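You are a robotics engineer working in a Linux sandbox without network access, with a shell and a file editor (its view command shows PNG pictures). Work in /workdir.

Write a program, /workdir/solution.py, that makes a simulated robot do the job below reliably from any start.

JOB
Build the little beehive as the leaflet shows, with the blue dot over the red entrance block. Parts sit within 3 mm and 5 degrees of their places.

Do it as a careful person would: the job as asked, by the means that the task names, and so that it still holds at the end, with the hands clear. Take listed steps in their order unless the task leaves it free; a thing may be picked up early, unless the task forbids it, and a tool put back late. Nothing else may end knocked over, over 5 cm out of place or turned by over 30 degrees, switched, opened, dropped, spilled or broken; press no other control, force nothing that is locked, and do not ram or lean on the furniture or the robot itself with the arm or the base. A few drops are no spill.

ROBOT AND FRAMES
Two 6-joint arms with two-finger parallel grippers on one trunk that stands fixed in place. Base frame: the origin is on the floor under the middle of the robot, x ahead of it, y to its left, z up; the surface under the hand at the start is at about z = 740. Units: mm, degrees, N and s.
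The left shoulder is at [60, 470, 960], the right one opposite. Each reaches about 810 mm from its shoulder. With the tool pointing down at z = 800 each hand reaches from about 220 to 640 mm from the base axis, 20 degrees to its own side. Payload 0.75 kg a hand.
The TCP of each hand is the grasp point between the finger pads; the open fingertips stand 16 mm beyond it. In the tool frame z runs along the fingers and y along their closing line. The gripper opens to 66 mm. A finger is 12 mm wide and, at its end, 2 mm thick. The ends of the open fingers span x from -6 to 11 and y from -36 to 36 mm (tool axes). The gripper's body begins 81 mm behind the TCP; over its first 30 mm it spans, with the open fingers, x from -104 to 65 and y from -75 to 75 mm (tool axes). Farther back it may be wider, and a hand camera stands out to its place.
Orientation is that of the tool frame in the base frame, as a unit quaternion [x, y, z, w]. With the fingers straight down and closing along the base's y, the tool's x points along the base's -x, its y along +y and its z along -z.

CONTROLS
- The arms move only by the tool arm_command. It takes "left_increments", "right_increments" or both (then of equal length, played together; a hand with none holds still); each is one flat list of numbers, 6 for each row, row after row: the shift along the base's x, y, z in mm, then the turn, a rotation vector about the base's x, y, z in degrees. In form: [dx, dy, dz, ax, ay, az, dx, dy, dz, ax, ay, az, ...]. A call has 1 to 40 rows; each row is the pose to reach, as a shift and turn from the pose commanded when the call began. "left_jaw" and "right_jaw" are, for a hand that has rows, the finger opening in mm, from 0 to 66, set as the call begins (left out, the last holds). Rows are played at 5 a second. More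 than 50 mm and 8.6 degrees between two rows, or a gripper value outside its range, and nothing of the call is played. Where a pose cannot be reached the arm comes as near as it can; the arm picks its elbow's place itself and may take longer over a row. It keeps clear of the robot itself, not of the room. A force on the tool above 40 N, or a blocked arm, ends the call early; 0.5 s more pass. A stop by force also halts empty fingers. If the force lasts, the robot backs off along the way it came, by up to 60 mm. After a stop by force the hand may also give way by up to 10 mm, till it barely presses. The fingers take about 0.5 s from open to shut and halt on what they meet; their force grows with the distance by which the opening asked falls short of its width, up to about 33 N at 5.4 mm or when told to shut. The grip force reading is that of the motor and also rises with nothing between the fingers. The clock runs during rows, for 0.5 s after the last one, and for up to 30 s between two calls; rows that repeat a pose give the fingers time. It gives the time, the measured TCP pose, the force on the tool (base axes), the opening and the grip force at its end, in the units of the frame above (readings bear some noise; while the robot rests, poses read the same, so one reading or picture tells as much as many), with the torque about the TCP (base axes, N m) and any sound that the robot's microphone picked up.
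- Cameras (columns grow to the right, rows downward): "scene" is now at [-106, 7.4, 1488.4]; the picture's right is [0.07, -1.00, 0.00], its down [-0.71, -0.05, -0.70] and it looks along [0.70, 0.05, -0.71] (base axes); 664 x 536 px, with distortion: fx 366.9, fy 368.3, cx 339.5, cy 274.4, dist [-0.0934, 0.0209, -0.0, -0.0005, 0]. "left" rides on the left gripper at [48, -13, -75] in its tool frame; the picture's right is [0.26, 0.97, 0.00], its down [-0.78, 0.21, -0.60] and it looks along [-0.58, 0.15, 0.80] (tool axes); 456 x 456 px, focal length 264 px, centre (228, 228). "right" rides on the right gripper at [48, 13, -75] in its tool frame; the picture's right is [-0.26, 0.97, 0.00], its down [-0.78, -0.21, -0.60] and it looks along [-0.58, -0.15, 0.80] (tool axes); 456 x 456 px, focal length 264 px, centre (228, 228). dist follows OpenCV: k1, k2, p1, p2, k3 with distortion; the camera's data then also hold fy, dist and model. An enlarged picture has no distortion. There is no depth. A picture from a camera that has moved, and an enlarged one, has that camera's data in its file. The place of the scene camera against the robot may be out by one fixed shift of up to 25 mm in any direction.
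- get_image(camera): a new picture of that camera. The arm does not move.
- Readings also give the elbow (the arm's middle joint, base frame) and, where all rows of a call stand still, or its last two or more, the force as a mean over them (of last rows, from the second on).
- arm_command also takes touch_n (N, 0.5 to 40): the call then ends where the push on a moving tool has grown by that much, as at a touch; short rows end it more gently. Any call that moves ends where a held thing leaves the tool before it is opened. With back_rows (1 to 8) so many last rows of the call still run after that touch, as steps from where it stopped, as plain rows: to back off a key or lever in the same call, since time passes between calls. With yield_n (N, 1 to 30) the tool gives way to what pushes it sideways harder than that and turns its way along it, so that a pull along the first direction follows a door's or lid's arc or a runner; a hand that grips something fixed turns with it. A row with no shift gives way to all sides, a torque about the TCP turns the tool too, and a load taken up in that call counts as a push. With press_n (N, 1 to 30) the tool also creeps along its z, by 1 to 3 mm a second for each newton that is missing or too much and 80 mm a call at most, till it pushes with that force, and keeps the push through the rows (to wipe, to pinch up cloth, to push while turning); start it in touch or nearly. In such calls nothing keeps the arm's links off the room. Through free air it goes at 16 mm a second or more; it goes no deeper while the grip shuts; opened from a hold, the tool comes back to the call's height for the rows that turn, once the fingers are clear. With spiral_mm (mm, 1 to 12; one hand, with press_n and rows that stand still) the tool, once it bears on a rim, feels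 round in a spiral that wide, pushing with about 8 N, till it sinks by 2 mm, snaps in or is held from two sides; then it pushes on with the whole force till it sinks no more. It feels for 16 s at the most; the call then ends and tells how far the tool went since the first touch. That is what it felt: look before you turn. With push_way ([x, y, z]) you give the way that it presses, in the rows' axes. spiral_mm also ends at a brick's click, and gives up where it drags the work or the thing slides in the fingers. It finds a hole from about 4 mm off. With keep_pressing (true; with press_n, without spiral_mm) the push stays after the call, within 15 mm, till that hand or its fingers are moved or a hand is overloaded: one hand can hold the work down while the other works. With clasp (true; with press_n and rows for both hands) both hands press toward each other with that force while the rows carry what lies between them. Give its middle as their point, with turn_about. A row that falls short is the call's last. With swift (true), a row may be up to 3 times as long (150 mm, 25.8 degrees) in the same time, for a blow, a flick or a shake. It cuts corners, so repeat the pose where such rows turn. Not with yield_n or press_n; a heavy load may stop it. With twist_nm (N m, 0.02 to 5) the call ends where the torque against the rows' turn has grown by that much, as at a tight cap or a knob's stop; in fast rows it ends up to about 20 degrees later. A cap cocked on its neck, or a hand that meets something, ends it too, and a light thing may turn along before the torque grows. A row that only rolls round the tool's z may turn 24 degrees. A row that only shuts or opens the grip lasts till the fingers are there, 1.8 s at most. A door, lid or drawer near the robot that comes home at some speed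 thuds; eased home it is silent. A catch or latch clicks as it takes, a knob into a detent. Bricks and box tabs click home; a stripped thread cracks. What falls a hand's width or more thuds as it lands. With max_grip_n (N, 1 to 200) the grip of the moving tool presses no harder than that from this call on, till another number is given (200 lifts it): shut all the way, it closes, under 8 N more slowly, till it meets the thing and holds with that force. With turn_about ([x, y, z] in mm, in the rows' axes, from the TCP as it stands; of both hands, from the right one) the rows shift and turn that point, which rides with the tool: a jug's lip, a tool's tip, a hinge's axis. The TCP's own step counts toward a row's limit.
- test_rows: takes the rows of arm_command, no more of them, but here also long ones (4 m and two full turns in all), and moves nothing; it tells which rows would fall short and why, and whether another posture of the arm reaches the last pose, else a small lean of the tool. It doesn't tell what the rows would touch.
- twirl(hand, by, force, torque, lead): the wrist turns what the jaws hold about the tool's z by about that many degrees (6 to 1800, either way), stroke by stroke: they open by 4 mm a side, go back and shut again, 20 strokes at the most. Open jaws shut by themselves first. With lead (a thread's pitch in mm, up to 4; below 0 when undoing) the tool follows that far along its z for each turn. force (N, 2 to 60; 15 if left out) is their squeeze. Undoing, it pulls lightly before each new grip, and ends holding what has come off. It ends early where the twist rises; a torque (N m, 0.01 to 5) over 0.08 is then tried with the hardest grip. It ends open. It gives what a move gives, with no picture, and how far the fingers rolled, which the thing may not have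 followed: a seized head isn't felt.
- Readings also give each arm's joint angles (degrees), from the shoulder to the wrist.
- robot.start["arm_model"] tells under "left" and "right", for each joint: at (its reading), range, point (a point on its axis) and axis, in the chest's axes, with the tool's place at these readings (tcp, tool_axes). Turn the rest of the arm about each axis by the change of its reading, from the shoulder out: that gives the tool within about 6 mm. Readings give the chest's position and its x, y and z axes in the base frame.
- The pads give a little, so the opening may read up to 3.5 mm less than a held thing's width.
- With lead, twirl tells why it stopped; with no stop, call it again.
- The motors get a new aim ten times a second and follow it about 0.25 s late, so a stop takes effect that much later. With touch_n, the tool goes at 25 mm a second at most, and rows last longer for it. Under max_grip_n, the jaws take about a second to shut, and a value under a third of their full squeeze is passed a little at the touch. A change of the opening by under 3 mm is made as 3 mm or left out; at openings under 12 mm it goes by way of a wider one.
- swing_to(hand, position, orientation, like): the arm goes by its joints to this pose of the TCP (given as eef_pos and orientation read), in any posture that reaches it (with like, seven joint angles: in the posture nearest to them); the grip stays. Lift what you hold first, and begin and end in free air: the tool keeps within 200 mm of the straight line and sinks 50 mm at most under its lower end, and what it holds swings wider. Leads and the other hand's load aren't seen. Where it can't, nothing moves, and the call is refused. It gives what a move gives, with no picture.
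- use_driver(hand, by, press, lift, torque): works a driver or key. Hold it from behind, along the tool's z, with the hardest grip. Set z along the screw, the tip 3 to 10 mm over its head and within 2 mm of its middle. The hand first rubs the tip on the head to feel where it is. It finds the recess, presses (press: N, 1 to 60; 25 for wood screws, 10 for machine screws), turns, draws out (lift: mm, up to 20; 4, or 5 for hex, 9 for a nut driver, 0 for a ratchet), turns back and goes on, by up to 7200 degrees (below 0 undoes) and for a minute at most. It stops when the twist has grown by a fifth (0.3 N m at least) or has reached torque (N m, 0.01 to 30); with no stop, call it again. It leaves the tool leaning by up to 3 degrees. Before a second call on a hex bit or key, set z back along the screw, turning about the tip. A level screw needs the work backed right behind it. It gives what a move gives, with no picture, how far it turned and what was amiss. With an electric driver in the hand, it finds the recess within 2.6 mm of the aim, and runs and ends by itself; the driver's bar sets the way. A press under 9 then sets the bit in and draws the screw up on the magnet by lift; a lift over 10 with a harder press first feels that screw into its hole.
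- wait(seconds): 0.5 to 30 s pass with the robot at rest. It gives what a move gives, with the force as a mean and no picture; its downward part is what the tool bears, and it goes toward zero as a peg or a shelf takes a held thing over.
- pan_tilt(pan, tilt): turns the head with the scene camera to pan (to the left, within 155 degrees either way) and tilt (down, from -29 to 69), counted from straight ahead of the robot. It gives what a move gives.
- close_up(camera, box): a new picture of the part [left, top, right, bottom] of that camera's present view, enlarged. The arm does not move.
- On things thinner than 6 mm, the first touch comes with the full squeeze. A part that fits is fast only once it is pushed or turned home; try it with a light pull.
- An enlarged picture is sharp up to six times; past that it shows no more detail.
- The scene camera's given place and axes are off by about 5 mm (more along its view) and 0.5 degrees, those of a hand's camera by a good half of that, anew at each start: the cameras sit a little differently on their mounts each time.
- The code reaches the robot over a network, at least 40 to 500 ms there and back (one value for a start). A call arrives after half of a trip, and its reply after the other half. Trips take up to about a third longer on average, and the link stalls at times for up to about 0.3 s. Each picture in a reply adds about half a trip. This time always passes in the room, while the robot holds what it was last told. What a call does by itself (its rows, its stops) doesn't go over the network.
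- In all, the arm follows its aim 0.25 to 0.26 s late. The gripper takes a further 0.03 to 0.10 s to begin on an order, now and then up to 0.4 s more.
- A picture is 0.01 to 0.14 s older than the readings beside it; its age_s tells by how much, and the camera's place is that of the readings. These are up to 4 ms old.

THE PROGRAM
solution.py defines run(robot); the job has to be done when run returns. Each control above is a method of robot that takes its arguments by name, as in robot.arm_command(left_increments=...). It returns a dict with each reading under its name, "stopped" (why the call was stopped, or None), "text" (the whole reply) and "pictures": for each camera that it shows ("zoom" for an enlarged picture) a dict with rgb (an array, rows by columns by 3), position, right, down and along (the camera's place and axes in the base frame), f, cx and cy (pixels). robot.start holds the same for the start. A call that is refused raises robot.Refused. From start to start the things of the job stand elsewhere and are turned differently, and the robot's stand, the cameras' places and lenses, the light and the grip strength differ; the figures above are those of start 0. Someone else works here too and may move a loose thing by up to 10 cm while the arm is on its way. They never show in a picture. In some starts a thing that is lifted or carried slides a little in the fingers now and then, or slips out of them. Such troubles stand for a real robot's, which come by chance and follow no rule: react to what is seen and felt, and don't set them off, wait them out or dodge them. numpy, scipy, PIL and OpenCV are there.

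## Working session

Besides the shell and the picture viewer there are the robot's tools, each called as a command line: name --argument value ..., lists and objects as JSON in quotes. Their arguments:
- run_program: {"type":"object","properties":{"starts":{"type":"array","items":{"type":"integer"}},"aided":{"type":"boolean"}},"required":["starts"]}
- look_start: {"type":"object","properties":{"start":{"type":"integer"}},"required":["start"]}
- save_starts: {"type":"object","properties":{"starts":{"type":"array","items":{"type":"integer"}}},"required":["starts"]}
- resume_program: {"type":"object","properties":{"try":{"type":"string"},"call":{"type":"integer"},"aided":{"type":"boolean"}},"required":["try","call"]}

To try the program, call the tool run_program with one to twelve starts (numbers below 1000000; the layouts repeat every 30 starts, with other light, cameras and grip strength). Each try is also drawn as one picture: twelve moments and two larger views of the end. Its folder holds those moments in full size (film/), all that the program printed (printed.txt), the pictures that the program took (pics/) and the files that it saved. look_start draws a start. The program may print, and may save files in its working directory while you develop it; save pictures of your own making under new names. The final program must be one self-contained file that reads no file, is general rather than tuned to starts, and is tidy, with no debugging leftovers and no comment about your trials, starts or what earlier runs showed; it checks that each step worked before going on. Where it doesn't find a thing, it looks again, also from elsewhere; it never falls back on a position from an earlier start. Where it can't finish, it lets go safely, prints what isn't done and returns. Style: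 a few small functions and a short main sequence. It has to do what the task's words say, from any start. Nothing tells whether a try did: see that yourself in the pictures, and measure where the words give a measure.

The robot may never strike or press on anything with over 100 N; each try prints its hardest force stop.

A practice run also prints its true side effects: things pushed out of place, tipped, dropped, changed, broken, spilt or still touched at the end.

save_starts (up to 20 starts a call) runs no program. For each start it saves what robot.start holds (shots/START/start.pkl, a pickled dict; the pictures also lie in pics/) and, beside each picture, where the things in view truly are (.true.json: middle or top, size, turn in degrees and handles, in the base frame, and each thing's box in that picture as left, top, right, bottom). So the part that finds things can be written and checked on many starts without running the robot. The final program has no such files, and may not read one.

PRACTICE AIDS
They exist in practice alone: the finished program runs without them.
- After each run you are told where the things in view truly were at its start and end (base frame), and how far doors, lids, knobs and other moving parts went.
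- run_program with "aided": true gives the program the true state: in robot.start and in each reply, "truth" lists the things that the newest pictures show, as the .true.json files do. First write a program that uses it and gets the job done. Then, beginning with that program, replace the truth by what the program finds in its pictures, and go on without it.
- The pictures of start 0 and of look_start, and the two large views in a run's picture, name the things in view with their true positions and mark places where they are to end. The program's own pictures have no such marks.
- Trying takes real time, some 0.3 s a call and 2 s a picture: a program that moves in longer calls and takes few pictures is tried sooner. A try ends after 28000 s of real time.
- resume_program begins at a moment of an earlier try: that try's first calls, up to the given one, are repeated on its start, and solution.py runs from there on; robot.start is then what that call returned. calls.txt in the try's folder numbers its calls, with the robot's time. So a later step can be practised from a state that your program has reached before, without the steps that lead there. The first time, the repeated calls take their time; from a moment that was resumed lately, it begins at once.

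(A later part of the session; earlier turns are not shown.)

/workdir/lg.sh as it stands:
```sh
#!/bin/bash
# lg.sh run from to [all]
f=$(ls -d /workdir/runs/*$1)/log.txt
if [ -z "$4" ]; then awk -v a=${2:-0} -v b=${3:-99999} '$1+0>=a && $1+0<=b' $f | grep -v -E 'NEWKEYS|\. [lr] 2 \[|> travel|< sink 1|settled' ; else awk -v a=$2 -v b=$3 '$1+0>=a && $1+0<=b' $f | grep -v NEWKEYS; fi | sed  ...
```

```bash
cd /workdir; cat src/h_skill.py
```

```text
# ---------------------------------------------------------------- looking

ON_TABLE = np.array([1, 1, 0.05, 0.02, 0.02, 0.5])
IN_SLOT = np.array([0.5, 1.5, 0.2, 0.2, 1.5, 0.4])
IN_HAND = np.array([1, 0.15, 1, 0.5, 1.2, 0.4])
LOOKOUTS = [((400, 360, 1040), 60, 30), ((330, 140, 1030), 10, 40), ((390, 200, 1040), -110, 30),
            ((330, 120, 1020), 180, 20), ((500, 150, 1050), -80, 25), ((540, 400, 1050), -60, 25)]
SEEN, WELL_SEEN, CLEARLY_SEEN = 0.37, 0.5, 0.6


class Rig:
    """The robot, and the things of the job."""

    def __init__(self, robot):
        self.world = world = World()
        stand = world.add('stand', spread=(12, 12, 0, 0, 0, 0.4))
        self.arms = [Arm(robot, world, name, stand) for name in ('left', 'right')]
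        world.add('trunk', parent=self.arms[0].base)
        for arm in self.arms[::-1]:
            arm.swing_to_rest()
        robot.pan_tilt(pan=5, tilt=52)
        picture = robot.get_image(camera='scene')['pictures']['scene']
        turn = Rotation.from_matrix(np.transpose([picture[k] for k in ('right', 'down', 'along')])).as_rotvec(degrees=True)
        self.scene = Camera(robot, 'scene', world.add('eye', pose(picture['position'], turn), None, (11, 11, 13, 0.5, 0.5, 0.5)))
        self.things = {name: world.add(name, NOWHERE, None, np.zeros(6))
                       for name in ('roof', 'feeder', 'leaflet', 'box', 'rack', 'floor', 'board', 'block')}
        self.things['screen'] = world.add('screen', RACK_SLOTS['screen'][0] @ ry(3), self.things['rack'], IN_SLOT)
        self.frames = [world.add('frame', T, self.things['rack'], IN_SLOT) for T in RACK_SLOTS['frame']]
        self.ground, self.setbacks, self.troubles = None, 0, (Trouble, robot.Refused)

    def other(self, arm):
        return self.arms[arm is self.arms[0]]

    def holder(self, part):
        return next((arm for arm in self.arms if arm.load is part), None)

    def around(self, *parts):
        """Shape and pose of everything but the arms and these parts."""
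        return self.world.others(*parts, *[arm.links[0] for arm in self.arms])

    def loose(self):
        return [body for body in (*self.things.values(), *self.frames) if body.parent is None]

    def stand_of(self, part):
        return next(body for body in self.loose() if part.rides_on(body))


def outline_of(*bodies):
    return np.vstack([apply(body.pose, body.shape.points) for body in bodies])


def views_of(points, cameras, margin=25):
    return [view for view in (camera.view(points, margin) for camera in cameras) if view]


def track(world, views, body, spread, frame=None):
    """Fit a body that should be near its believed place, and farther off if it is not. Gives its support."""
    start, results = world.state(), []
    for factor, doubt in ((1, 0), (3, 0.02), (8, 0.05)):
        world.restore(start)
        world.loosen(body, factor * spread, frame)
        results.append((fit(world, views, world.riders(body)) - doubt, world.state()))
        if results[-1][0] > CLEARLY_SEEN:
            break
    borne, state = max(results, key=lambda result: result[0])
    world.restore(state if borne > SEEN else start)
    return borne


def go_to_lookout(arm, lookout):
    (x, y, z), heading, tilt = lookout
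    travel(arm, Reach(arm).angles(tool((x, y * arm.side, z), heading * arm.side, tilt)))


def retire(arm):
    if np.abs(arm.angles - arm.rest).max() > 5:
        travel(arm, arm.rest)


def open_wide(arm):
    if arm.opening < WIDE - 5:
        arm.grip(WIDE)


def vantages(rig, body):
    """The scene camera with the arms out of its way, then the cameras of the free hands from place to place."""
    for arm in rig.arms:
        if arm.load is not body:
            retire(arm)
    yield rig.scene
    for arm in rig.arms:
        for lookout in () if arm.load else LOOKOUTS[3:] + LOOKOUTS[:3]:
            go_to_lookout(arm, lookout)
            open_wide(arm)
            yield arm.camera
        retire(arm)


def dot_is_wrong(world, view, box):
    """Whether the view shows the blue dot on the box's back, or none on its front."""
    spots, eye = apply(box.pose, [(0, -66, 45), (0, 66, 45)]), view.camera.pose[:3, 3]
    pixels = view.project(spots)[0]
    seen = view.shows(pixels) & (cast(world.others(), eye, unit(spots - eye))[0] > norm(spots - eye, axis=1))
    red, _, blue = lookup(view.smooth, pixels).T
    return (seen & ((blue > 1.4 * red) != (True, False))).any()


def spot(rig, camera, view, body):
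    """Look for a body all over one view, and make sure of it in an enlarged one."""
    world, yaws = rig.world, range(-130, -49, 10) if body.name == 'leaflet' else range(0, 360, 12)
    if locate(world, view, body, [rz(yaw) for yaw in yaws]) > 0.15:
        views, turns = views_of(outline_of(*world.riders(body)), [camera]), [0, 180] if body.name == 'floor' else [0]
        if body.name == 'box' and any(dot_is_wrong(world, near, body) for near in views):
            turns = [180]
        if best_fit(world, views, body, [body.pose @ rz(turn) for turn in turns], 6 * ON_TABLE) > SEEN:
            return True
    world.put(body, NOWHERE)
    return False


def find_standing(rig, body):
    return any(spot(rig, camera, camera.view(), body) for camera in vantages(rig, body))


def make_sure_of(rig, part, hunch):
    """Look with all cameras at where a fallen part seems to lie. Tells whether it is seen to rest there."""
    free = [arm for arm in rig.arms if not arm.load]
    for arm in free:
        travel(arm, viewpoint(rig, arm, outline_of(part), rig.world.others(arm.links[0])))
        open_wide(arm)
    world, start = rig.world, rig.world.state()
    views = views_of(outline_of(part), [rig.scene, *[arm.camera for arm in rig.arms]], 70)
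    borne, solids, others = locate_fallen(world, views, part, 45, [hunch, part.pose]), solids_of([part]), world.others(part)
    if borne < WELL_SEEN or buried(*solids[0], others) > 0.2 or not -7 < leeway(solids, others, 30) < 3.5:
        world.restore(start)
        world.put(part, solids[0][1], part.parent)
        return False
    if not part.parent and room(solids, solids_of(world.riders(rig.things['floor']))) < 3:
        world.put(part, part.pose, rig.things['floor'])
    for arm in free[::-1]:
        retire(arm)
    return True


def find_fallen(rig, part):
    """Look for a part that may lie any way up, first near its believed place."""
    world, hunch = rig.world, part.pose
    for camera in vantages(rig, part):
        for spread in (90, 0, 200) if camera is rig.scene else (150,):
            world.put(part, hunch, part.parent)
            views = views_of(outline_of(part), [camera], 2 * spread)
            if not spread or (views and locate_fallen(world, views, part, spread, [hunch]) > SEEN):
                if make_sure_of(rig, part, hunch) or make_sure_of(rig, part, hunch):
                    return True
    return False


def find(rig, body):
    searches = [find_standing] * (body.name not in RACK_SLOTS and not rig.holder(body))
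    searches.insert(not (body.fell or rig.setbacks), find_fallen)
    hunch, parent = body.pose, rig.holder(body) and body.parent
    for search in searches if body.name in HOLDS and hunch[2, 3] > 0 else [find_standing] * 2:
        rig.world.put(body, hunch, parent)
        if search(rig, body):
            body.lost = False
            return
    rig.world.put(body, hunch, parent)
    raise Missing(f'the {body.name} is nowhere to be seen')


def best_of(count, world, attempt):
    """Make a fit several times over, and keep the one with the most support."""
    start, results = world.state(), []
    for _ in range(count):
        results.append((attempt(), world.state()))
        world.restore(start)
    world.restore(max([(SEEN, start), *results], key=lambda result: result[0])[1])


def calibrate(rig, arm):
    """Learn where the hand camera sits from the fingers, and the arm's errors from the things on the table."""
    def fit_things():
        borne = 0
        for k in RNG.permutation(len(views)):
            arm.assume(postures[k])
            borne += fit(rig.world, [views[k]], [b for b in (*rig.things.values(), *rig.frames) if b.name != 'leaflet'])
        arm.assume(postures[-1])
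        return borne / len(views)

    postures, views = [], []
    for lookout in LOOKOUTS[:4]:
        go_to_lookout(arm, lookout)
        postures.append(arm.angles)
        views.append(arm.camera.view())
    best_of(3, rig.world, lambda: fit(rig.world, views, arm.fingers[:2]))
    best_of(3, rig.world, fit_things)
    retire(arm)


def survey(rig):
    view = rig.scene.view()
    rig.world.table = table_top(view, colour_labels(view))
    missing = [body for body in rig.loose() if not spot(rig, rig.scene, view, body)]
    for arm in rig.arms:
        calibrate(rig, arm)
    for body in missing:
        find(rig, body)
    rig.ground = safe_ground(rig.world.table, rig.loose())


def review(rig):
    """Find anew whatever was lost or no longer stands where it did."""
    view = rig.scene.view()
    for body in rig.loose():
        edges = edges_of(rig.world, [view], rig.world.riders(body))
        body.lost |= sum(map(len, edges)) > body.shape.radius / 2 and support(edges) < 0.25
    for body in sorted(rig.world.solids, key=attrgetter('fell')):
        if body.lost:
            find(rig, body)


def follow(world, views, body, spread, frame=None):
    if track(world, views, body, spread, frame) < SEEN:
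        body.lost = True
        raise Trouble(f'the {body.name} is not where it was')


def watch_load(arm, views, factor):
    """See how the part lies in the fingers."""
    follow(arm.world, views, arm.load, factor * IN_HAND, arm.hand.pose @ PAD)


def watch_part(rig, part, cameras):
    """See where a part is, whether it stands on the table, sits in something or is held."""
    views = views_of(outline_of(part), cameras)
    if rig.holder(part):
        return watch_load(rig.holder(part), views, 1.5)
    follow(rig.world, views, rig.stand_of(part), ON_TABLE)
    if part.parent or part.fell:
        follow(rig.world, views, part, IN_SLOT, part.pose)


# ---------------------------------------------------------------- handling

FEELERS = np.array([(0, 0), (0, 0), (1, 1), (-1, -1), (0, 0), (1, -1), (-1, 1), (0, 0), (2, 2), (-2, -2), (2, -2), (-2, 2)]) * 0.8


def make_way(arm, solids, gap=60):
    if room(Reach(arm).solids(arm.angles), solids, gap) < gap:
        retire(arm)


def advance(rig, arm, T):
    """Travel to a tool pose with the right of way over the other arm, unless that has a load."""
    other, reach = rig.other(arm), Reach(arm)
    parked = Reach(other).solids(other.angles if other.load else other.rest)
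    path = free_way(arm, reach.angles(T), rig.around() + parked)
    if not other.load:
        make_way(other, [solid for angles in path for solid in reach.solids(angles)], 30)
    arm.play(path)


def swept(visit, part, T, lift):
    """What the arm and the part take up on a visit to pose T."""
    reach, grip = visit.reach, visit.grasp.local
    return [solid for U in stations(reach.arm, part, T, grip, lift)
            for solid in (*reach.limbs(reach.angles(U)), *fingers_at(U, WIDE), (part.shape, U @ inv(grip)))]


def close_on(rig, arm, part, grasp, jaw):
    """Bring the open hand to the part, steered by the cameras, and take hold of it."""
    cameras, planned = [arm.camera, rig.scene], part.pose @ grasp.local
    advance(rig, arm, planned @ BACK)
    arm.grip(jaw)
    for back, tolerance in ((22, 2.5), (0, 1.1)):
        watch_part(rig, part, cameras)
        if apart(planned, part.pose @ grasp.local, 8, 6) > 1:
            raise Trouble(f'the {part.name} has moved')
        arm.settle(part.pose @ grasp.local @ move(z=-back), tolerance)
    arm.grip(0)
    if not max(grasp.width - abs(grasp.slant) - 4, 0.8) < arm.opening < grasp.width + abs(grasp.slant) + 3:
        raise Trouble(f'the {arm.name} hand missed the {part.name}')
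    arm.load, arm.held_width = part, 0 if grasp.slant else arm.opening
    rig.world.put(part, slanted(arm.hand.pose, grasp.slant) @ inv(arm.hand.pose) @ part.pose, arm.hand)
    rig.world.loosen(part, (0.7, 1, 0.7, 2, 1, 1.5), arm.hand.pose @ PAD)


def let_go(arm, jaw):
    arm.load = None
    arm.grip(min(jaw, WIDE))
    arm.line(arm.hand.pose @ BACK)


def lift_out(arm):
    """Raise the load till it is clear of all that stands close by."""
    part, T, lift = arm.load, arm.load.pose, lift_for(arm.world, arm.load, arm.load.pose)
    for height in np.arange(lift, 3, -45)[::-1]:
        arm.line(hover(arm, part, T, inv(part.local), height), 7, free=height == lift)
    arm.settle(hover(arm, part, T, inv(part.local), max(lift, 0)), 5)


def pick(rig, part, visit):
    arm = visit.reach.arm
    make_way(rig.other(arm), swept(visit, part, part.pose, lift_for(rig.world, part, part.pose)))
    close_on(rig, arm, part, visit.grasp, visit.jaw)
    lift_out(arm)


def drag_aside(rig, part, drag):
    """Press the open fingertips on the part and slide it over the table. It has to be found anew after that."""
    retire(rig.other(drag.arm))
    advance(rig, drag.arm, drag.start @ BACK)
    open_wide(drag.arm)
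    drag.arm.settle(move(z=6) @ drag.start, 2)
    rig.world.put(part, drag.goal @ inv(drag.start) @ part.pose)
    part.lost = True
    for T in (drag.start, drag.goal):
        drag.arm.line(move(z=-7) @ T, 4, free=False)
    let_go(drag.arm, WIDE)


def hand_over(rig, part, meeting, visit):
    giver, taker = rig.holder(part), visit.reach.arm
    advance(rig, giver, meeting @ inv(part.local))
    watch_part(rig, part, [giver.camera, rig.scene])
    if apart(meeting, part.pose, 25, 12) > 1:
        raise Trouble(f'the {part.name} has turned in the fingers')
    close_on(rig, taker, part, visit.grasp, min(visit.grasp.width + max(PLAYS), WIDE))
    let_go(giver, giver.opening + 14)


def look_at_seat(rig, arm, seat, factor):
    """See with all three cameras how the held part stands to its seat."""
    lower = apply(seat.pose(max(0, seat.height(arm.load) - 50)), arm.load.shape.points)
    views = views_of(np.vstack([outline_of(arm.load), lower]), [arm.camera, rig.other(arm).camera, rig.scene])
    if seat.on:
        follow(rig.world, views, rig.stand_of(seat.on), 0.5 * ON_TABLE)
    watch_load(arm, views, factor)


def sink(arm, seat, offset):
    """Lower the part in short steps, aiming deeper where it rubs, till it catches or is home. Tells whether it is home."""
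    lag, height = 0, seat.height(arm.load)
    while True:
        gate = max(g for g in (*seat.gates, -np.inf) if g < height + 1.5)
        goal = max(gate - 5 if height < gate + 8 else max(gate + 4, height - 16), -1.5)
        arm.line(move(z=-lag) @ seat.aim(arm, goal, offset), 3.5, free=False)
        height = seat.height(arm.load)
        lag = max(0, lag + height - goal)
        if (goal < 0 and height < 2) or lag > (3 if abs(height - gate) < 2 else 12):
            return height < 2


def centre(arm, seat):
    """Where the part has come down beside the middle of its seat, raise it a little and set it down again."""
    offset = np.zeros(2)
    for tolerance in (1.2, 1.3, 1.5, 1.7):
        if norm(seat.miss(arm.load)[:2]) > tolerance:
            arm.line(seat.aim(arm, 4, offset), 3.5, free=False)
            offset -= 0.5 * seat.miss(arm.load)[:2]
            arm.line(seat.aim(arm, -1.5, offset), 2.5, free=False)
            offset -= 0.3 * seat.miss(arm.load)[:2]


def insert(rig, arm, seat):
    """Lower the part into its seat. Where it catches, raise it a little, look again and feel round."""
    part, height = arm.load, seat.gates[0] + 6
    look_at_seat(rig, arm, seat, 2)
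    arm.settle(seat.aim(arm, max(height, seat.height(part))), 2)
    for count, offset in enumerate(FEELERS):
        arm.line(seat.aim(arm, height), 5, free=count == 0)
        if not offset.any():
            look_at_seat(rig, arm, seat, 1)
        if height > seat.gates[0] + 2:
            arm.settle(seat.aim(arm, height - 1.5, offset))
        if sink(arm, seat, offset):
            return centre(arm, seat)
        height = seat.height(part) + 6
    raise Trouble(f'the {part.name} does not go into its place')


def place(rig, part, visit):
    arm, seat, lift = visit.reach.arm, visit.seat, lift_for(rig.world, part, visit.seat.pose())
    watcher, solids = rig.other(arm), swept(visit, part, seat.pose(), lift)
    points = apply(seat.pose(seat.gates[0] + 7), part.shape.points)
    post = viewpoint(rig, watcher, points, rig.around() + [solid for solid in solids if solid[0] is not part.shape], solids)
    advance(rig, arm, seat.aim(arm, lift))
    travel(watcher, post)
    open_wide(watcher)
    insert(rig, arm, seat)
    rig.world.put(part, part.pose, seat.on)
    rig.world.loosen(part, (1.5, 1.5, 1.5, 1, 1, 1))
    let_go(arm, visit.jaw)
    watch_part(rig, part, [arm.camera, watcher.camera, rig.scene])


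def fallen(rig, part):
    """Where the part would come to rest if it fell straight down."""
    T, obstacles = part.pose, rig.around(part)
    while leeway([(part.shape, move(z=-3) @ T)], obstacles, 0) > -2:
        T = move(z=-3) @ T
    return T


def lower_loads(rig):
    """Leave what the hands hold on whatever lies under it."""
    for arm, part in [(arm, arm.load) for arm in rig.arms if arm.load]:
        arm.line(fallen(rig, part) @ inv(part.local), 5, free=False)
        rig.world.put(part, part.pose)
        let_go(arm, arm.opening + 14)


def withdraw(rig, arm):
    """Take the hand out of whatever it was doing, with its load if it still has one."""
    with suppress(Trouble):
        if arm.load:
            lift_out(arm)
        elif room(fingers_at(arm.hand.pose, arm.opening), rig.world.others(arm.links[0]), 40) < 40:
            let_go(arm, max(arm.opening + LEAST_PLAY, 14))
    if not arm.load:
        retire(arm)


def recover(rig):
    for arm in rig.arms:
        arm.read(arm.robot.wait(seconds=0.5))
        if arm.load and not arm.holds():
            rig.world.put(arm.load, fallen(rig, arm.load))
            arm.load.lost = arm.load.fell = True
            arm.load = None
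    for arm in sorted(rig.arms, key=lambda arm: arm.load is not None):
        withdraw(rig, arm)
```

```bash
cd /workdir; cat src/i_main.py; cat src/e_arm.py
```

```text
# ---------------------------------------------------------------- the job

class Step:
    """One of some like parts is to sit on another body; all but the box may face either way."""

    def __init__(self, parts, on, local, gates):
        self.parts, self.fitted, self.tries = parts, None, 0
        self.seats = [Seat(on, local @ rz(turn), gates) for turn in ([0] if parts[0].name == 'box' else [0, 180])]

    def misfit(self, part):
        middle = move(*part.shape.middle)
        return min(apart(seat.pose() @ middle, part.pose @ middle, 3, 4.6) for seat in self.seats)

    def is_done(self):
        limit = 1.5 if self.fitted else min(0.48 + 0.05 * self.tries, 1)
        self.fitted = next((part for part in self.parts if self.misfit(part) < limit and not part.lost), None)
        return self.fitted is not None


def leaflet_steps(rig):
    things = {name: [body] for name, body in rig.things.items()}
    floor, box = rig.things['floor'], rig.things['box']
    return [Step(things['block'], floor, move(0, -57.5, 23.8), [16]),
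            Step(things['box'], floor, move(z=39.7), [12]),
            Step(things['screen'], box, move(50, 0, -16), [108, 83]),
            Step(things['feeder'], floor, move(74.4, 0, 23.7), [126, 100]),
            *[Step(rig.frames, box, move(x, 0, 5.8), [26, 7]) for x in (-80, 32, -52, 4, -24)],
            Step(things['board'], box, move(z=105), [5]),
            Step(things['roof'], box, move(z=95), [20])]


def handiest(rig, parts, seats):
    """Of some like parts the one to take next, and the plan for it."""
    options = []
    strays = sorted((part for part in parts if part.parent is not rig.things['rack']), key=lambda part: not rig.holder(part))
    for part in strays[:1] or parts:
        if all(plan.cost > 5.5 for _, plan in options):
            options += [(part, plan) for plan in [choose_plan(rig, part, seats)] if plan]
    best = min(options, key=lambda option: option[1].cost, default=None)
    return best or dragging_plan(rig, part, seats) or clearing_plan(rig, part, seats)


def carry(rig, part, plan):
    """Follow a plan, as far as it holds good: a part that was dragged or taken on the slant needs a new one."""
    if isinstance(plan, Drag):
        return drag_aside(rig, part, plan)
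    if not rig.holder(part):
        pick(rig, part, plan.take)
    if not plan.take.grasp.slant:
        for meeting, visit in plan.passes:
            hand_over(rig, part, meeting, visit)
        place(rig, part, plan.leave)


def free_hands(rig, but=()):
    """Set down what the hands hold, unless it is one of these parts."""
    for arm in rig.arms:
        if arm.load and arm.load not in but:
            carry(rig, *handiest(rig, [arm.load], list(islice(free_seats(rig, arm.load, []), 10))))


def build(rig, steps):
    """Work on the first step that is not done, till none is left or one has been tried too often."""
    step, shaken = steps[0], False
    while step.tries < 9:
        try:
            if shaken:
                recover(rig)
            review(rig)
            left = [step for step in steps if not step.is_done()]
            if not left:
                return
            step, rig.setbacks = left[0], max(0, left[0].tries - 2)
            parts = [part for part in step.parts if all(part is not other.fitted for other in steps)]
            free_hands(rig, parts)
            carry(rig, *handiest(rig, parts, step.seats))
            shaken = False
        except rig.troubles as trouble:
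            print(f'Setback: {trouble}.')
            shaken = True
        step.tries += 1


def run(robot):
    rig = Rig(robot)
    steps = leaflet_steps(rig)
    try:
        survey(rig)
        build(rig, steps)
    except (Missing, *rig.troubles) as trouble:
        print(f'Giving up: {trouble}.')
    for tidy in (recover, free_hands, lower_loads, recover):
        with suppress(*rig.troubles):
            tidy(rig)
    left = [step.parts[0].name for step in steps if not step.is_done()]
    print(f'Not in place: {", ".join(left)}.' if left else 'The hive is built.')
# ---------------------------------------------------------------- cameras and arms

class Camera:
    def __init__(self, robot, name, body):
        self.robot, self.name, self.body = robot, name, body
        self.whole = View(robot.start['pictures'][name], body)
        self.bend = np.array(robot.start['pictures'][name].get('dist', (0, 0))[:2])

    def view(self, points=None, margin=0):
        """A new picture, enlarged to these points; None where they lie outside of it."""
        whole, middle, share = self.whole, self.whole.size / 2, 1
        if points is not None:
            pixels, depth = whole.project(points)
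            r2 = np.minimum(((pixels - whole.centre) ** 2).sum(1, keepdims=True) / whole.f ** 2, 2)
            pixels = whole.centre + (pixels - whole.centre) * (1 + self.bend[0] * r2 + self.bend[1] * r2 ** 2)
            seen = whole.shows(pixels) & (depth > 20)
            if not seen.any():
                return None
            rim = (margin * whole.f / depth)[seen, None]
            low, high = (pixels[seen] - rim).min(0), (pixels[seen] + rim).max(0)
            middle, share = (low + high) / 2, np.clip(((high - low) / whole.size).max(), 1 / 6, 1)
        size = np.round(share * whole.size)
        corner = np.clip(np.round(middle - size / 2), 0, whole.size - size)
        reply = self.robot.close_up(camera=self.name, box=[int(n) for n in (*corner, *corner + size)])
        return View(reply['pictures']['zoom'], self.body)


Link = namedtuple('Link', 'name mount axis limits error')
LINKS = [Link('shoulder', move(), (0, 0, 1), (-150, 150), 1.0), Link('upper arm', move(), (0, 1, 0), (-70, 66), 0.6),
         Link('forearm', move(60, 0, 300) @ ry(-90), (0, 1, 0), (28, 160), 0.7),
         Link('cuff', move(300), (1, 0, 0), (-150, 150), 2.5), Link('wrist', move(), (0, 1, 0), (15, 121), 1.8),
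         Link('palm', move(199.8) @ ry(90), (0, 0, 1), (-172, 172), 2.8)]
AXES, LIMITS = np.array([k.axis for k in LINKS]), np.array([k.limits for k in LINKS])
CAMERA_MOUNTS = {'left': pose((48.58, -12.22, -74.89), (-31.136, -23.987, 72.418)),
                 'right': pose((47.95, 13.60, -74.32), (-25.702, -33.395, 100.821))}
USUAL_SAG = np.array([0, -1, -0.55, 0, 0, 0])
BERTHS = (40, 22, 12, 7)
WIDE = 66


def link_poses(base, angles):
    poses = [base]
    for link, turn in zip(LINKS, AXES * angles[:, None]):
        poses.append(poses[-1] @ link.mount @ pose(turn=turn))
    return poses[1:]


def angles_for(base, T):
    """The joint angles that give the tool this pose, or each of these poses; the arm is stretched where it is too far."""
    T = inv(base) @ T
    x, y, z = (T[..., :3, 3] - 199.8 * T[..., :3, 2]).T
    span, upper = np.sqrt(x * x + y * y + z * z), np.hypot(60, 300)
    heading, slope = np.arctan2(y, x), np.arcsin(z / span)
    rise, fall = (np.arccos(np.minimum(1, (a * a + span * span - b * b) / (2 * a * span)))
                  for a, b in ((upper, 300), (300, upper)))
    second = np.arctan2(300, 60) - slope - rise
    M = (Rotation.from_euler('zy', np.transpose([-heading, slope - fall])).as_matrix() @ T[..., :3, :3]).T
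    hand = np.arctan2(M[2, 1], -M[2, 2]), np.arccos(np.clip(M[2, 0], -1, 1)), np.arctan2(M[1, 0], -M[0, 0])
    return np.degrees([heading, second, np.pi / 2 - second - slope + fall, *hand]).T


def fingers_at(T, opening):
    return [(SHAPES[name + side], T @ move(y=sign * opening / 2))
            for name in ('finger', 'knuckle') for side, sign in (('+', 1), ('-', -1))]


class Reach:
    """An arm's geometry as it is now believed to be, for trying out postures."""

    def __init__(self, arm):
        self.arm, self.base, self.rest_error = arm, arm.base.pose, arm.hand.local
        self.errors = np.array([twist(inv(link.mount @ pose(turn=turn)) @ body.local)[3:] @ link.axis
                                for link, body, turn in zip(LINKS, arm.links, AXES * arm.angles[:, None])])

    def angles(self, T):
        return angles_for(self.base, T @ inv(self.rest_error)) - self.errors

    def pose(self, angles):
        return link_poses(self.base, angles + self.errors)[-1] @ self.rest_error

    def limbs(self, angles):
        return [(SHAPES[k.name], T) for k, T in zip(LINKS, link_poses(self.base, angles + self.errors))][2:]

    def solids(self, angles):
        T, load = self.pose(angles), self.arm.load
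        return self.limbs(angles) + fingers_at(T, self.arm.opening) + ([(load.shape, T @ load.local)] if load else [])

    def strain(self, *poses):
        """How awkward it is to go through these tool poses; infinite where the arm cannot."""
        angles = np.array([self.angles(T) for T in poses])
        spare = np.minimum(angles - LIMITS[:, 0], LIMITS[:, 1] - angles).min(0)
        possible = (spare.min(-1) >= 0) & (np.ptp(angles, axis=0).max(-1) <= 70)
        return 2.5 * np.where(possible, np.exp(-spare / (10, 5, 14, 15, 9, 5)).sum(-1), np.inf)


class Arm:
    """One arm. Its joint angles are always meant as the motors read them."""

    def __init__(self, robot, world, name, stand):
        self.robot, self.world, self.name, self.side = robot, world, name, 1 if name == 'left' else -1
        self.nominal = move(60, 470 * self.side, 960)
        self.base = world.add('base', self.nominal, stand, (4, 4, 2.5, 0.3, 0.3, 0))
        self.links = []
        for link in LINKS:
            parent = self.links[-1] if self.links else self.base
            self.links.append(world.add(link.name, link.mount, parent, np.r_[0, 0, 0, link.axis] * link.error))
        self.hand = world.add('hand', parent=self.links[-1], spread=np.zeros(6))
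        self.fingers = [world.add(name, parent=self.hand) for name in ('finger+', 'finger-', 'knuckle+', 'knuckle-')]
        self.camera = Camera(robot, name, world.add('eye', CAMERA_MOUNTS[name], self.hand, (2.5, 2.5, 4.5, 0.3, 0.3, 0.3)))
        self.rest = angles_for(self.nominal, tool((290, 520 * self.side, 1090), 180, 0))
        self.angles, self.command = np.zeros(6), self.rest
        self.sag, self.sag_doubt = USUAL_SAG, 1
        self.friction = np.array([0.28, 0.62, 0.27, 0.08, 0.05, 0.3])
        self.load, self.held_width, self.berths = None, 0, BERTHS[1:]
        self.read(robot.start)

    def read(self, reply):
        turn = Rotation.from_quat(reply[self.name + '_orientation']).as_rotvec(degrees=True)
        self.assume(angles_for(self.nominal, pose(reply[self.name + '_eef_pos'], turn)))
        self.opening = reply[self.name + '_opening']
        for finger, (_, T) in zip(self.fingers, fingers_at(np.eye(4), self.opening)):
            finger.local = T

    def assume(self, angles):
        for link, turn in zip(self.links, AXES * (angles - self.angles)[:, None]):
            link.local = link.local @ pose(turn=turn)
        self.world.fade(self.hand, np.exp(-norm(angles - self.angles) / 30 - 0.03), (0.5, 0.5, 0.5, 0.17, 0.17, 0.17))
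        self.angles = angles

    def swing_to_rest(self):
        T = link_poses(self.nominal, self.rest)[-1]
        like = np.insert(self.rest * np.where([1, 0, 0, 1, 0, 1], -self.side, 1), 2, 0)
        self.command = self.rest
        self.read(self.robot.swing_to(hand=self.name, position=T[:3, 3].tolist(), like=like.tolist(),
                                      orientation=Rotation.from_matrix(T[:3, :3]).as_quat().tolist()))

    def send(self, commands, **options):
        for first in range(0, len(commands), 40):
            start, *poses = [link_poses(self.nominal, angles)[-1] for angles in [self.command] + commands[first:first + 40]]
            rows = np.ravel([(*(T - start)[:3, 3], *twist(T @ inv(start))[3:]) for T in poses])
            reply = self.robot.arm_command(**{self.name + '_increments': rows.tolist()}, **options)
            self.read(reply)
            self.command = commands[first:first + 40][-1]
            self.check(reply)

    def check(self, reply):
        """Make sure that a move has got to its end with its load. One that was cut short leaves the command where it ended."""
        hitch = reply['stopped']
        if f'{self.name} hand out of reach' in reply['text']:
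            hitch, self.berths = 'it fell short', BERTHS
        if hitch:
            self.sag, self.command = USUAL_SAG, self.angles + USUAL_SAG
        if hitch or (self.load and not self.holds()):
            raise Trouble(f'the {self.name} arm: {hitch or "its load is gone"}')

    def play(self, path, free=True, **options):
        """Follow a list of joint angles, leading each joint by its sag and its friction, as learnt in free air."""
        start, at, way, commands = self.angles, self.angles, np.zeros(6), []
        for angles in path:
            moves = np.abs(angles - at) > (0.04, 0.05, 0.07, 0.08, 0.08, 0.12)
            way, at = np.where(moves, np.sign(angles - at), way), np.where(moves, angles, at)
            commands.append(angles + self.sag + way * self.friction)
        self.send(commands + commands[-1:], **options)
        self.sag_doubt += 0.08 + norm(self.angles - start) / 12
        if free:
            self.learn(path[-1] - self.angles, way)

    def learn(self, late, way):
        """Adjust sag and friction, within what is likely, by how far the joints have stayed behind on their way."""
        trust = 1 / (1 + self.sag_doubt)
        extra = self.sag + (1 - trust) * late - USUAL_SAG
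        usual, led = (link_poses(self.nominal, self.angles + more)[-1] for more in (0, extra))
        self.sag = USUAL_SAG + extra / max(1, apart(usual, led, 22, 4), np.abs(extra).max() / 8)
        self.friction, self.sag_doubt = np.clip(self.friction + 0.2 * trust * way * late, 0.02, 0.9), 1 - trust

    def line(self, T, step=10, free=True):
        reach, start = Reach(self), self.hand.pose
        path = [reach.angles(between(start, T, share)) for share in eased(apart(start, T, step, 2))]
        if np.abs(np.diff([self.angles, *path], axis=0)).max() > 12:
            raise Trouble(f'the {self.name} arm cannot go straight there')
        self.play(path, free)

    def settle(self, T, tolerance=1.1):
        """Go to this tool pose, and again while the arm has come to rest beside it."""
        for slack in (1, 1, 1, 1, *np.linspace(1.1, 1.8, 8)):
            if slack > 1 and apart(self.hand.pose, T, 11, 4) > 1:
                self.sag = USUAL_SAG
                raise Trouble(f'the {self.name} hand is held up')
            if apart(self.hand.pose, T, tolerance, 0.4 * tolerance) > slack:
                self.line(T, 7)

    def grip(self, jaw):
        self.play([self.angles] * 2, False, **{self.name + '_jaw': float(jaw)})
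        self.sag_doubt += 1

    def holds(self):
        return self.opening > max(self.held_width - 2.5, 0.8)
```

```bash
cd /workdir; tail -25 runs/027_start172/log.txt | cut -c1-200; tail -5 runs/027_start172/printed.txt | cut -c1-300; tail -3 runs/027_start172/calls.txt | cut -c1-200
```

```text
 229   967  NEWKEYS {'heard': 'thud'}
 229   967 > recover
 230   968  . wait 
 231   969  . wait 
 231   969  > travel left
 232   975   . l 28 [  5.8 485.3 235.6   7.3  -3.3 -56.7]  at [287.9, 520.1, 1095.8] F [6.0, 0.9, 2.9] op 66.0 0.2 
 232   975 > recover
 233   976  . wait 
 234   978  . wait 
 234   978 left errors [-0.4  0.3 -0.3  2.6  1.6  1.5] base [-0.4 -0.9  1.7  0.3  0.1 -0. ] sag [-0.15, -0.49, -0.2, -0.01, -0.46, -0.17] fric [0.31, 0.52, 0.46, 0.11, 0.13, 0.3]
 234   978 right errors [ 0.5 -0.2  0.2 -0.6  0.6 -0.5] base [2.3 1.4 0.1 0.  0.1 0. ] sag [0.09, -0.36, -0.21, -0.2, -0.15, 0.01] fric [0.29, 0.52, 0.59, 0.15, 0.22, 0.3]
 234   978 END roof [475.5 366.3 739.8] [-0.2 -0.  94.1] rel [-286.   -65.7   -0.5] [  -0.3   -0.  -170.8]
 234   978 END feeder [253.4 100.8 758.3] [-102.9  -89.7 -129.9] rel [  -1.8 -263.3   17.3] [-87.9 -89.6 -49.8]
 234   978 END leaflet [800.1  12.1 740. ] [ -0.   -0.  -92.7] rel [ 37.9 289.1   0.5] [0.2 0.  2.4]
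 234   978 END box [516.3  75.2 779.9] [  0.1  -0.  -95.1] rel [ 0.3  0.7 39.6] [0.2 0.  0. ]
 234   978 END rack [ 587.3 -206.5  739.9] [ -0.   -0.  -92.5] rel [274.6  96.7  -0.2] [ 0.1 -0.   2.6]
 234   978 END floor [515.5  75.6 740.3] [ -0.2  -0.  -95.1] rel [0. 0. 0.] [ 0.  0. -0.]
 234   978 END board [ 403.5 -177.8  740.1] [-0.  -0.  69.7] rel [262.3 -89.   -0.5] [ -0.2  -0.1 164.8]
 234   978 END block [355.8 118.8 740.1] [   0.     0.  -135.2] rel [ -28.9 -162.9   -0.6] [  0.1   0.1 -40.1]
 234   978 END screen [ 582.2 -306.4  752. ] [ -0.1   3.8 -92.4] rel [374.5 100.4  11.8] [0.1 3.8 2.7]
 234   978 END frame [ 591.3 -106.6  751.9] [  0.1  -0.  -92.5] rel [174.7  91.7  11.8] [ 0.2 -0.   2.6]
 234   978 END frame [ 589.6 -146.6  751.9] [  0.1  -0.  -92.5] rel [214.7  93.6  11.8] [ 0.3 -0.   2.6]
 234   978 END frame [ 587.8 -186.7  751.9] [  0.   -0.1 -92.5] rel [254.8  95.4  11.8] [ 0.2 -0.1  2.6]
 234   978 END frame [ 585.9 -226.6  752. ] [  0.   -0.  -92.5] rel [294.7  97.   11.8] [ 0.2 -0.   2.7]
 234   978 END frame [ 584.  -266.5  751.9] [  0.   -0.  -92.5] rel [334.7  98.7  11.8] [0.2 0.  2.6]
Not in place: feeder.
calls 234 time 977.5 cpu 453
232 975.4 s arm_command
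233 976.4 s wait
234 977.5 s wait
```

View /workdir/runs/027_start172/film.png

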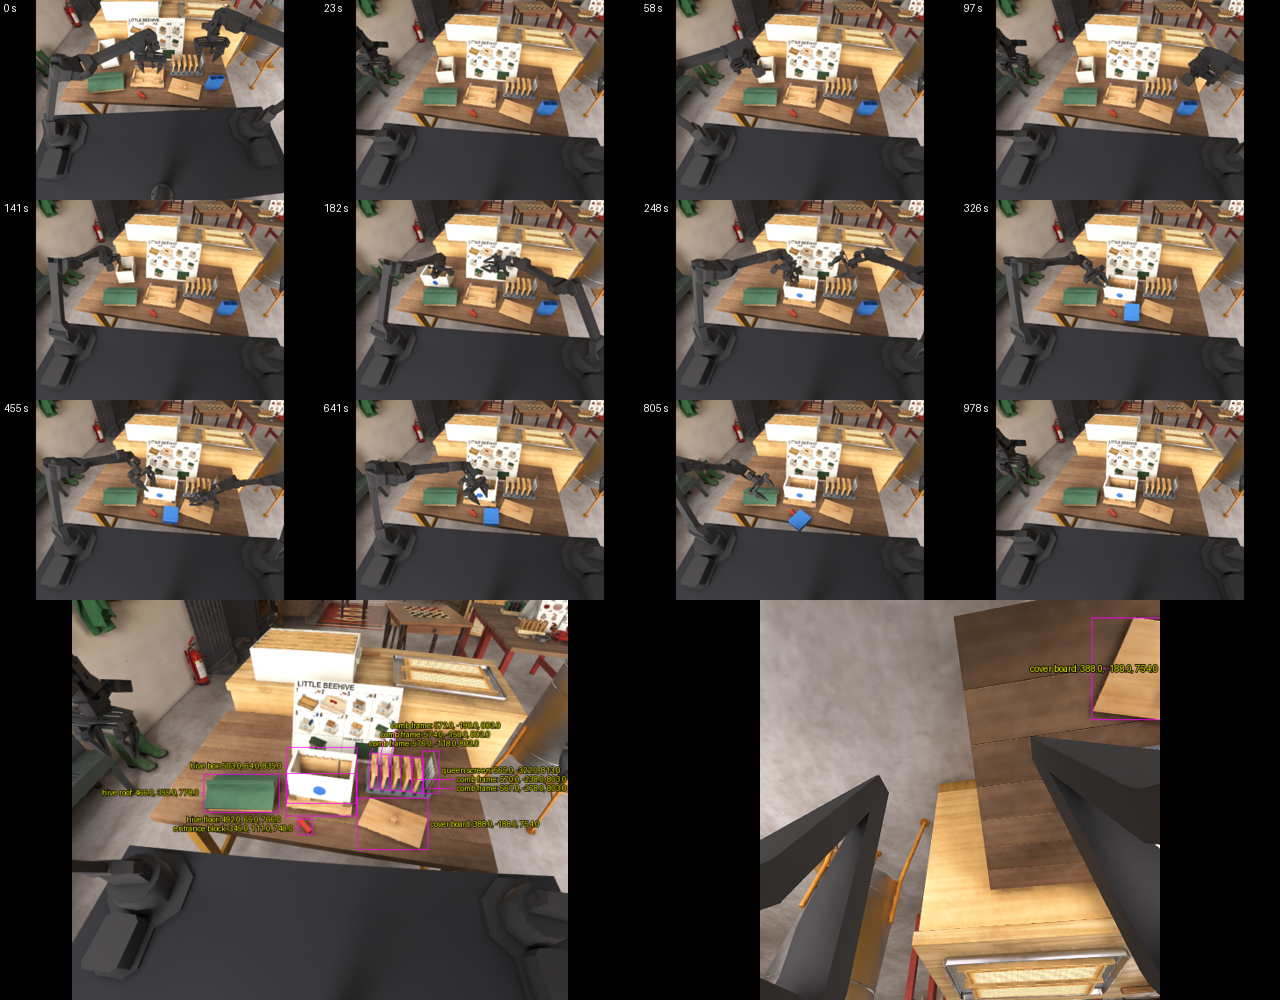

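```bash
cd /workdir; ./lg.sh 027_start172 222 230 all | cut -c1-220; grep -n "def safe_ground" -A14 src/f_find.py; grep -n "def within" -A6 src/*.py; grep -n "def table_top" -A22 src/f_find.py
```

```text
 222 926 . r 35 [-99. -352.2 175.5 -21.6 -64.1 106.7] at [290.6, -518.6, 1095.7] F [2.3, 1.0, -2.0] op 65.8 0.1 
 222 926 > travel left
 223 931 . l 20 [-76.7 390.5 115.7 35.2 -29.2 -28.2] at [290.2, 518.7, 1092.6] F [6.2, -0.2, 3.3] op 66.0 0.0 
 223 931 < make_sure_of 1.00 cpu 31.5
 223 931 < find_fallen 1.00 cpu 46.9
 223 931 < find cpu 46.9
 223 931 < review cpu 47.0
 223 931 > choose_plan feeder
 223 931 > choose_plan feeder
 223 931 < choose_plan P(23.4 V(right 11.6 G(3.0,S0,[-4.5 46.5 110.],tilt 36,side 0)) [390. 19.5 946.4] [-18.9 -6.7 161.1]V(left 3.9 G(36.0,S0,[-0. -35.5 18.],tilt -90,side -0)) [390. 19.5 946.4] [-3.6 19.7 -100.6]V(righ
 223 931 DRAG feeder left [288.3 61.3 758.3] [-102.9 -89.7 -123.7] to [253.4 100.8 758.3] [-102.9 -89.7 -129.9]
 224 954 . l 31 [20.6 -511.4 -253.3 -3. 4.2 62.5] at [309.5, 10.9, 836.9] F [1.0, -1.4, 2.7] op 66.0 0.1 
 225 957 . l 9 [8.7 2.1 -36.8 -0.5 -0.8 1.1] at [313.5, 11.1, 800.7] F [-0.4, 0.4, 2.2] op 66.0 0.0 
 225 957 settled [-1.44, -0.55, -0.27, -0.25, -0.04, -0.16] q [-60.1 43.7 73.1 -2.8 61.5 -121.9]
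 226 959 . l 6 [-5.6 -3.5 -13.1 -0.1 -0.2 -1.] at [313.8, 10.3, 794.2] F [0.7, 0.8, 12.8] op 66.0 0.0 
 227 963 . l 20 [-37.7 33.3 8. -0.9 -1. -6.2] at [278.0, 41.5, 793.9] F [5.6, -8.8, 2.5] op 66.0 0.1 
 227 963 > let_go left 66.00
 228 965 . l 3 [7.1 -4.1 4.4 -0.8 -0.5 0.7] {'left_jaw': 66.0} at [278.0, 41.7, 793.9] F [1.1, -1.9, 0.9] op 66.0 0.1 
 229 967 . l 9 [-0.5 -0.5 56.6 -0.8 -0.3 -0.3] at [276.3, 44.0, 842.9] F [1.5, -0.5, -4.9] op 66.0 0.0 heard=thud
 229 967 > recover
 230 968 . wait 
44:def safe_ground(top, bodies):
45-    """The cells between these bodies, and those close to them that lie well within the table's outline."""
46-    cells = (np.vstack([apply(body.pose, body.shape.corners) for body in bodies])[:, 1::-1] - AREA[0, 0, ::-1]) / CELL
47-    inside = cv2.fillConvexPoly(np.zeros_like(top), cv2.convexHull(cells.astype(np.int32)), 1)
48-    return inside | cv2.dilate(inside, np.ones((17, 17))) & cv2.erode(top, np.ones((7, 7)))
49-
50-
51-def likely_spots(world, view, labels, body, count=5):
52-    """Places where a patch of the body's colour and size shows that no other body accounts for."""
53-    likeness = LOOKS_LIKE[[b.shape.materials[0] for b in world.riders(body)]].max(0)
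54-    pixels = area_pixels(view, body.shape.middle[2])
55-    mask = lookup(likeness[labels], pixels) * view.shows(pixels) * table_top(view, labels)
56-    mask[mask > 0] *= cast(world.others(), view.camera.pose[:3, 3], view.rays(pixels[mask > 0]))[2] == TABLE
57-    size = body.shape.radius / CELL
58-    heat = cv2.GaussianBlur(mask, (0, 0), 0.4 * size) - 0.7 * cv2.GaussianBlur(mask, (0, 0), 0.8 * size)
src/f_find.py:16:def within(cells, points):
src/f_find.py-17-    """Which of the points lie over these cells of the area."""
src/f_find.py-18-    i, j = np.clip((points[:, :2] - AREA[0, 0]) / CELL + 1, 0, np.array(cells.shape) + 1).astype(int).T
src/f_find.py-19-    return np.pad(cells, 1)[i, j] > 0
src/f_find.py-20-
src/f_find.py-21-
src/f_find.py-22-def colour_labels(view):
35:def table_top(view, labels):
36-    """Which cells of the area lie within the outline of the table."""
37-    pixels = area_pixels(view, 0)
38-    bare = np.uint8((lookup(np.float32(labels == TABLE), pixels) > 0.5) & view.shows(pixels))
39-    _, patches, stats, _ = cv2.connectedComponentsWithStats(cv2.morphologyEx(bare, cv2.MORPH_OPEN, np.ones((5, 5))))
40-    cells = cv2.findNonZero(np.uint8((patches > 0) & (stats[patches, cv2.CC_STAT_AREA] > 300)))
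41-    return np.zeros_like(bare) if cells is None else cv2.fillConvexPoly(np.zeros_like(bare), cv2.convexHull(cells), 1)
42-
43-
44-def safe_ground(top, bodies):
45-    """The cells between these bodies, and those close to them that lie well within the table's outline."""
46-    cells = (np.vstack([apply(body.pose, body.shape.corners) for body in bodies])[:, 1::-1] - AREA[0, 0, ::-1]) / CELL
47-    inside = cv2.fillConvexPoly(np.zeros_like(top), cv2.convexHull(cells.astype(np.int32)), 1)
48-    return inside | cv2.dilate(inside, np.ones((17, 17))) & cv2.erode(top, np.ones((7, 7)))
49-
50-
51-def likely_spots(world, view, labels, body, count=5):
52-    """Places where a patch of the body's colour and size shows that no other body accounts for."""
53-    likeness = LOOKS_LIKE[[b.shape.materials[0] for b in world.riders(body)]].max(0)
54-    pixels = area_pixels(view, body.shape.middle[2])
55-    mask = lookup(likeness[labels], pixels) * view.shows(pixels) * table_top(view, labels)
56-    mask[mask > 0] *= cast(world.others(), view.camera.pose[:3, 3], view.rays(pixels[mask > 0]))[2] == TABLE
57-    size = body.shape.radius / CELL
```

```bash
cd /workdir; diff -r old/src24 src | head -150
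```

```text
diff -r old/src24/e_arm.py src/e_arm.py
36a37
> BERTHS = (40, 22, 12, 7)
113c114
<         self.load, self.held_width = None, 0
---
>         self.load, self.held_width, self.berths = None, 0, BERTHS[1:]
142,144c143,154
<             self.command = self.angles + self.sag if reply['stopped'] else commands[first:first + 40][-1]
<             if reply['stopped'] or (self.load and not self.holds()):
<                 raise Trouble(f'the {self.name} arm: {reply["stopped"] or "its load is gone"}')
---
>             self.command = commands[first:first + 40][-1]
>             self.check(reply)
> 
>     def check(self, reply):
>         """Make sure that a move has got to its end with its load. One that was cut short leaves the command where it ended."""
>         hitch = reply['stopped']
>         if f'{self.name} hand out of reach' in reply['text']:
>             hitch, self.berths = 'it fell short', BERTHS
>         if hitch:
>             self.sag, self.command = USUAL_SAG, self.angles + USUAL_SAG
>         if hitch or (self.load and not self.holds()):
>             raise Trouble(f'the {self.name} arm: {hitch or "its load is gone"}')
163c173
<         self.sag = USUAL_SAG + extra / max(1, apart(usual, led, 20, 3), np.abs(extra).max() / 8)
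---
>         self.sag = USUAL_SAG + extra / max(1, apart(usual, led, 22, 4), np.abs(extra).max() / 8)
diff -r old/src24/g_plan.py src/g_plan.py
37a38
> Drag = namedtuple('Drag', 'cost arm start goal')
250a252,283
> def slides(rig, part):
>     """Free ways along which a part could slide over the table, each as a series of motions, the short ones first."""
>     obstacles, middle = rig.around(part), move(*part.middle)
>     least = room(solids_of([part]), obstacles, 5) - 1
>     for length in np.linspace(50, 170, 300):
>         motion = move(*length * unit(RNG.standard_normal(2))) @ rz(RNG.uniform(-length, length))
>         way = np.array([middle @ between(np.eye(4), motion, k / 12) @ inv(middle) for k in range(13)])
>         on_table = within(rig.ground, apply(way[-1], [part.middle])).all()
>         if on_table and room([(part.shape, T) for T in way @ part.pose], obstacles, 5) > least:
>             yield way
> 
> 
> def drags(rig, part, way, top):
>     """The ways in which the fingertips, pressed on this point of a part, can follow it along its way."""
>     for reach, heading in product(map(Reach, rig.arms), range(0, 360, 30)):
>         poses = way @ tool(top, heading, 0) @ move(-3.5, 0, -16)
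>         cost = reach.strain(poses[:-1], poses[1:], poses[1:] @ BACK).max()
>         if cost < 3 and leeway([limb for T in poses for limb in reach.limbs(reach.angles(T))], rig.around(part), 10) >= 10:
>             yield Drag(cost, reach.arm, poses[0], poses[-1])
> 
> 
> def dragging_plan(rig, part, seats):
>     """The feeder, if it lies on its side, and a plan that slides it to where a hand can get at its mouth; else None."""
>     there, top = part.local, part.middle + (0, 0, part.shape.high[0])
>     for way in islice(slides(rig, part), 80) if part.name == 'feeder' and abs(part.pose[2, 0]) > 0.95 else ():
>         for drag in sorted(drags(rig, part, way, top), key=cost_of)[:1]:
>             part.local = there @ inv(part.pose) @ way[-1] @ part.pose
>             helps, part.local = takes_of(rig, part)[0] and choose_plan(rig, part, seats), there
>             if helps:
>                 return part, drag
> 
> 
311c344
<     for margin in (22, 12, 7):
---
>     for margin in arm.berths:
diff -r old/src24/h_skill.py src/h_skill.py
127,130c127,130
<     for arm in rig.arms:
<         if not arm.load:
<             travel(arm, viewpoint(rig, arm, outline_of(part), rig.world.others(arm.links[0])))
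<             open_wide(arm)
---
>     free = [arm for arm in rig.arms if not arm.load]
>     for arm in free:
>         travel(arm, viewpoint(rig, arm, outline_of(part), rig.world.others(arm.links[0])))
>         open_wide(arm)
139a140,141
>     for arm in free[::-1]:
>         retire(arm)
306a309,321
> def drag_aside(rig, part, drag):
>     """Press the open fingertips on the part and slide it over the table. It has to be found anew after that."""
>     retire(rig.other(drag.arm))
>     advance(rig, drag.arm, drag.start @ BACK)
>     open_wide(drag.arm)
>     drag.arm.settle(move(z=6) @ drag.start, 2)
>     rig.world.put(part, drag.goal @ inv(drag.start) @ part.pose)
>     part.lost = True
>     for T in (drag.start, drag.goal):
>         drag.arm.line(move(z=-7) @ T, 4, free=False)
>     let_go(drag.arm, WIDE)
> 
> 
400,404c415,421
<     if arm.load:
<         return lift_out(arm)
<     if room(fingers_at(arm.hand.pose, arm.opening), rig.world.others(arm.links[0]), 40) < 40:
<         let_go(arm, max(arm.opening + LEAST_PLAY, 14))
<     retire(arm)
---
>     with suppress(Trouble):
>         if arm.load:
>             lift_out(arm)
>         elif room(fingers_at(arm.hand.pose, arm.opening), rig.world.others(arm.links[0]), 40) < 40:
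>             let_go(arm, max(arm.opening + LEAST_PLAY, 14))
>     if not arm.load:
>         retire(arm)
diff -r old/src24/i_main.py src/i_main.py
39c39,40
<     return min(options, key=lambda option: option[1].cost) if options else clearing_plan(rig, part, seats)
---
>     best = min(options, key=lambda option: option[1].cost, default=None)
>     return best or dragging_plan(rig, part, seats) or clearing_plan(rig, part, seats)
43c44,46
<     """Follow a plan, as far as it holds good: a part that was taken on the slant needs a new one."""
---
>     """Follow a plan, as far as it holds good: a part that was dragged or taken on the slant needs a new one."""
>     if isinstance(plan, Drag):
>         return drag_aside(rig, part, plan)
```

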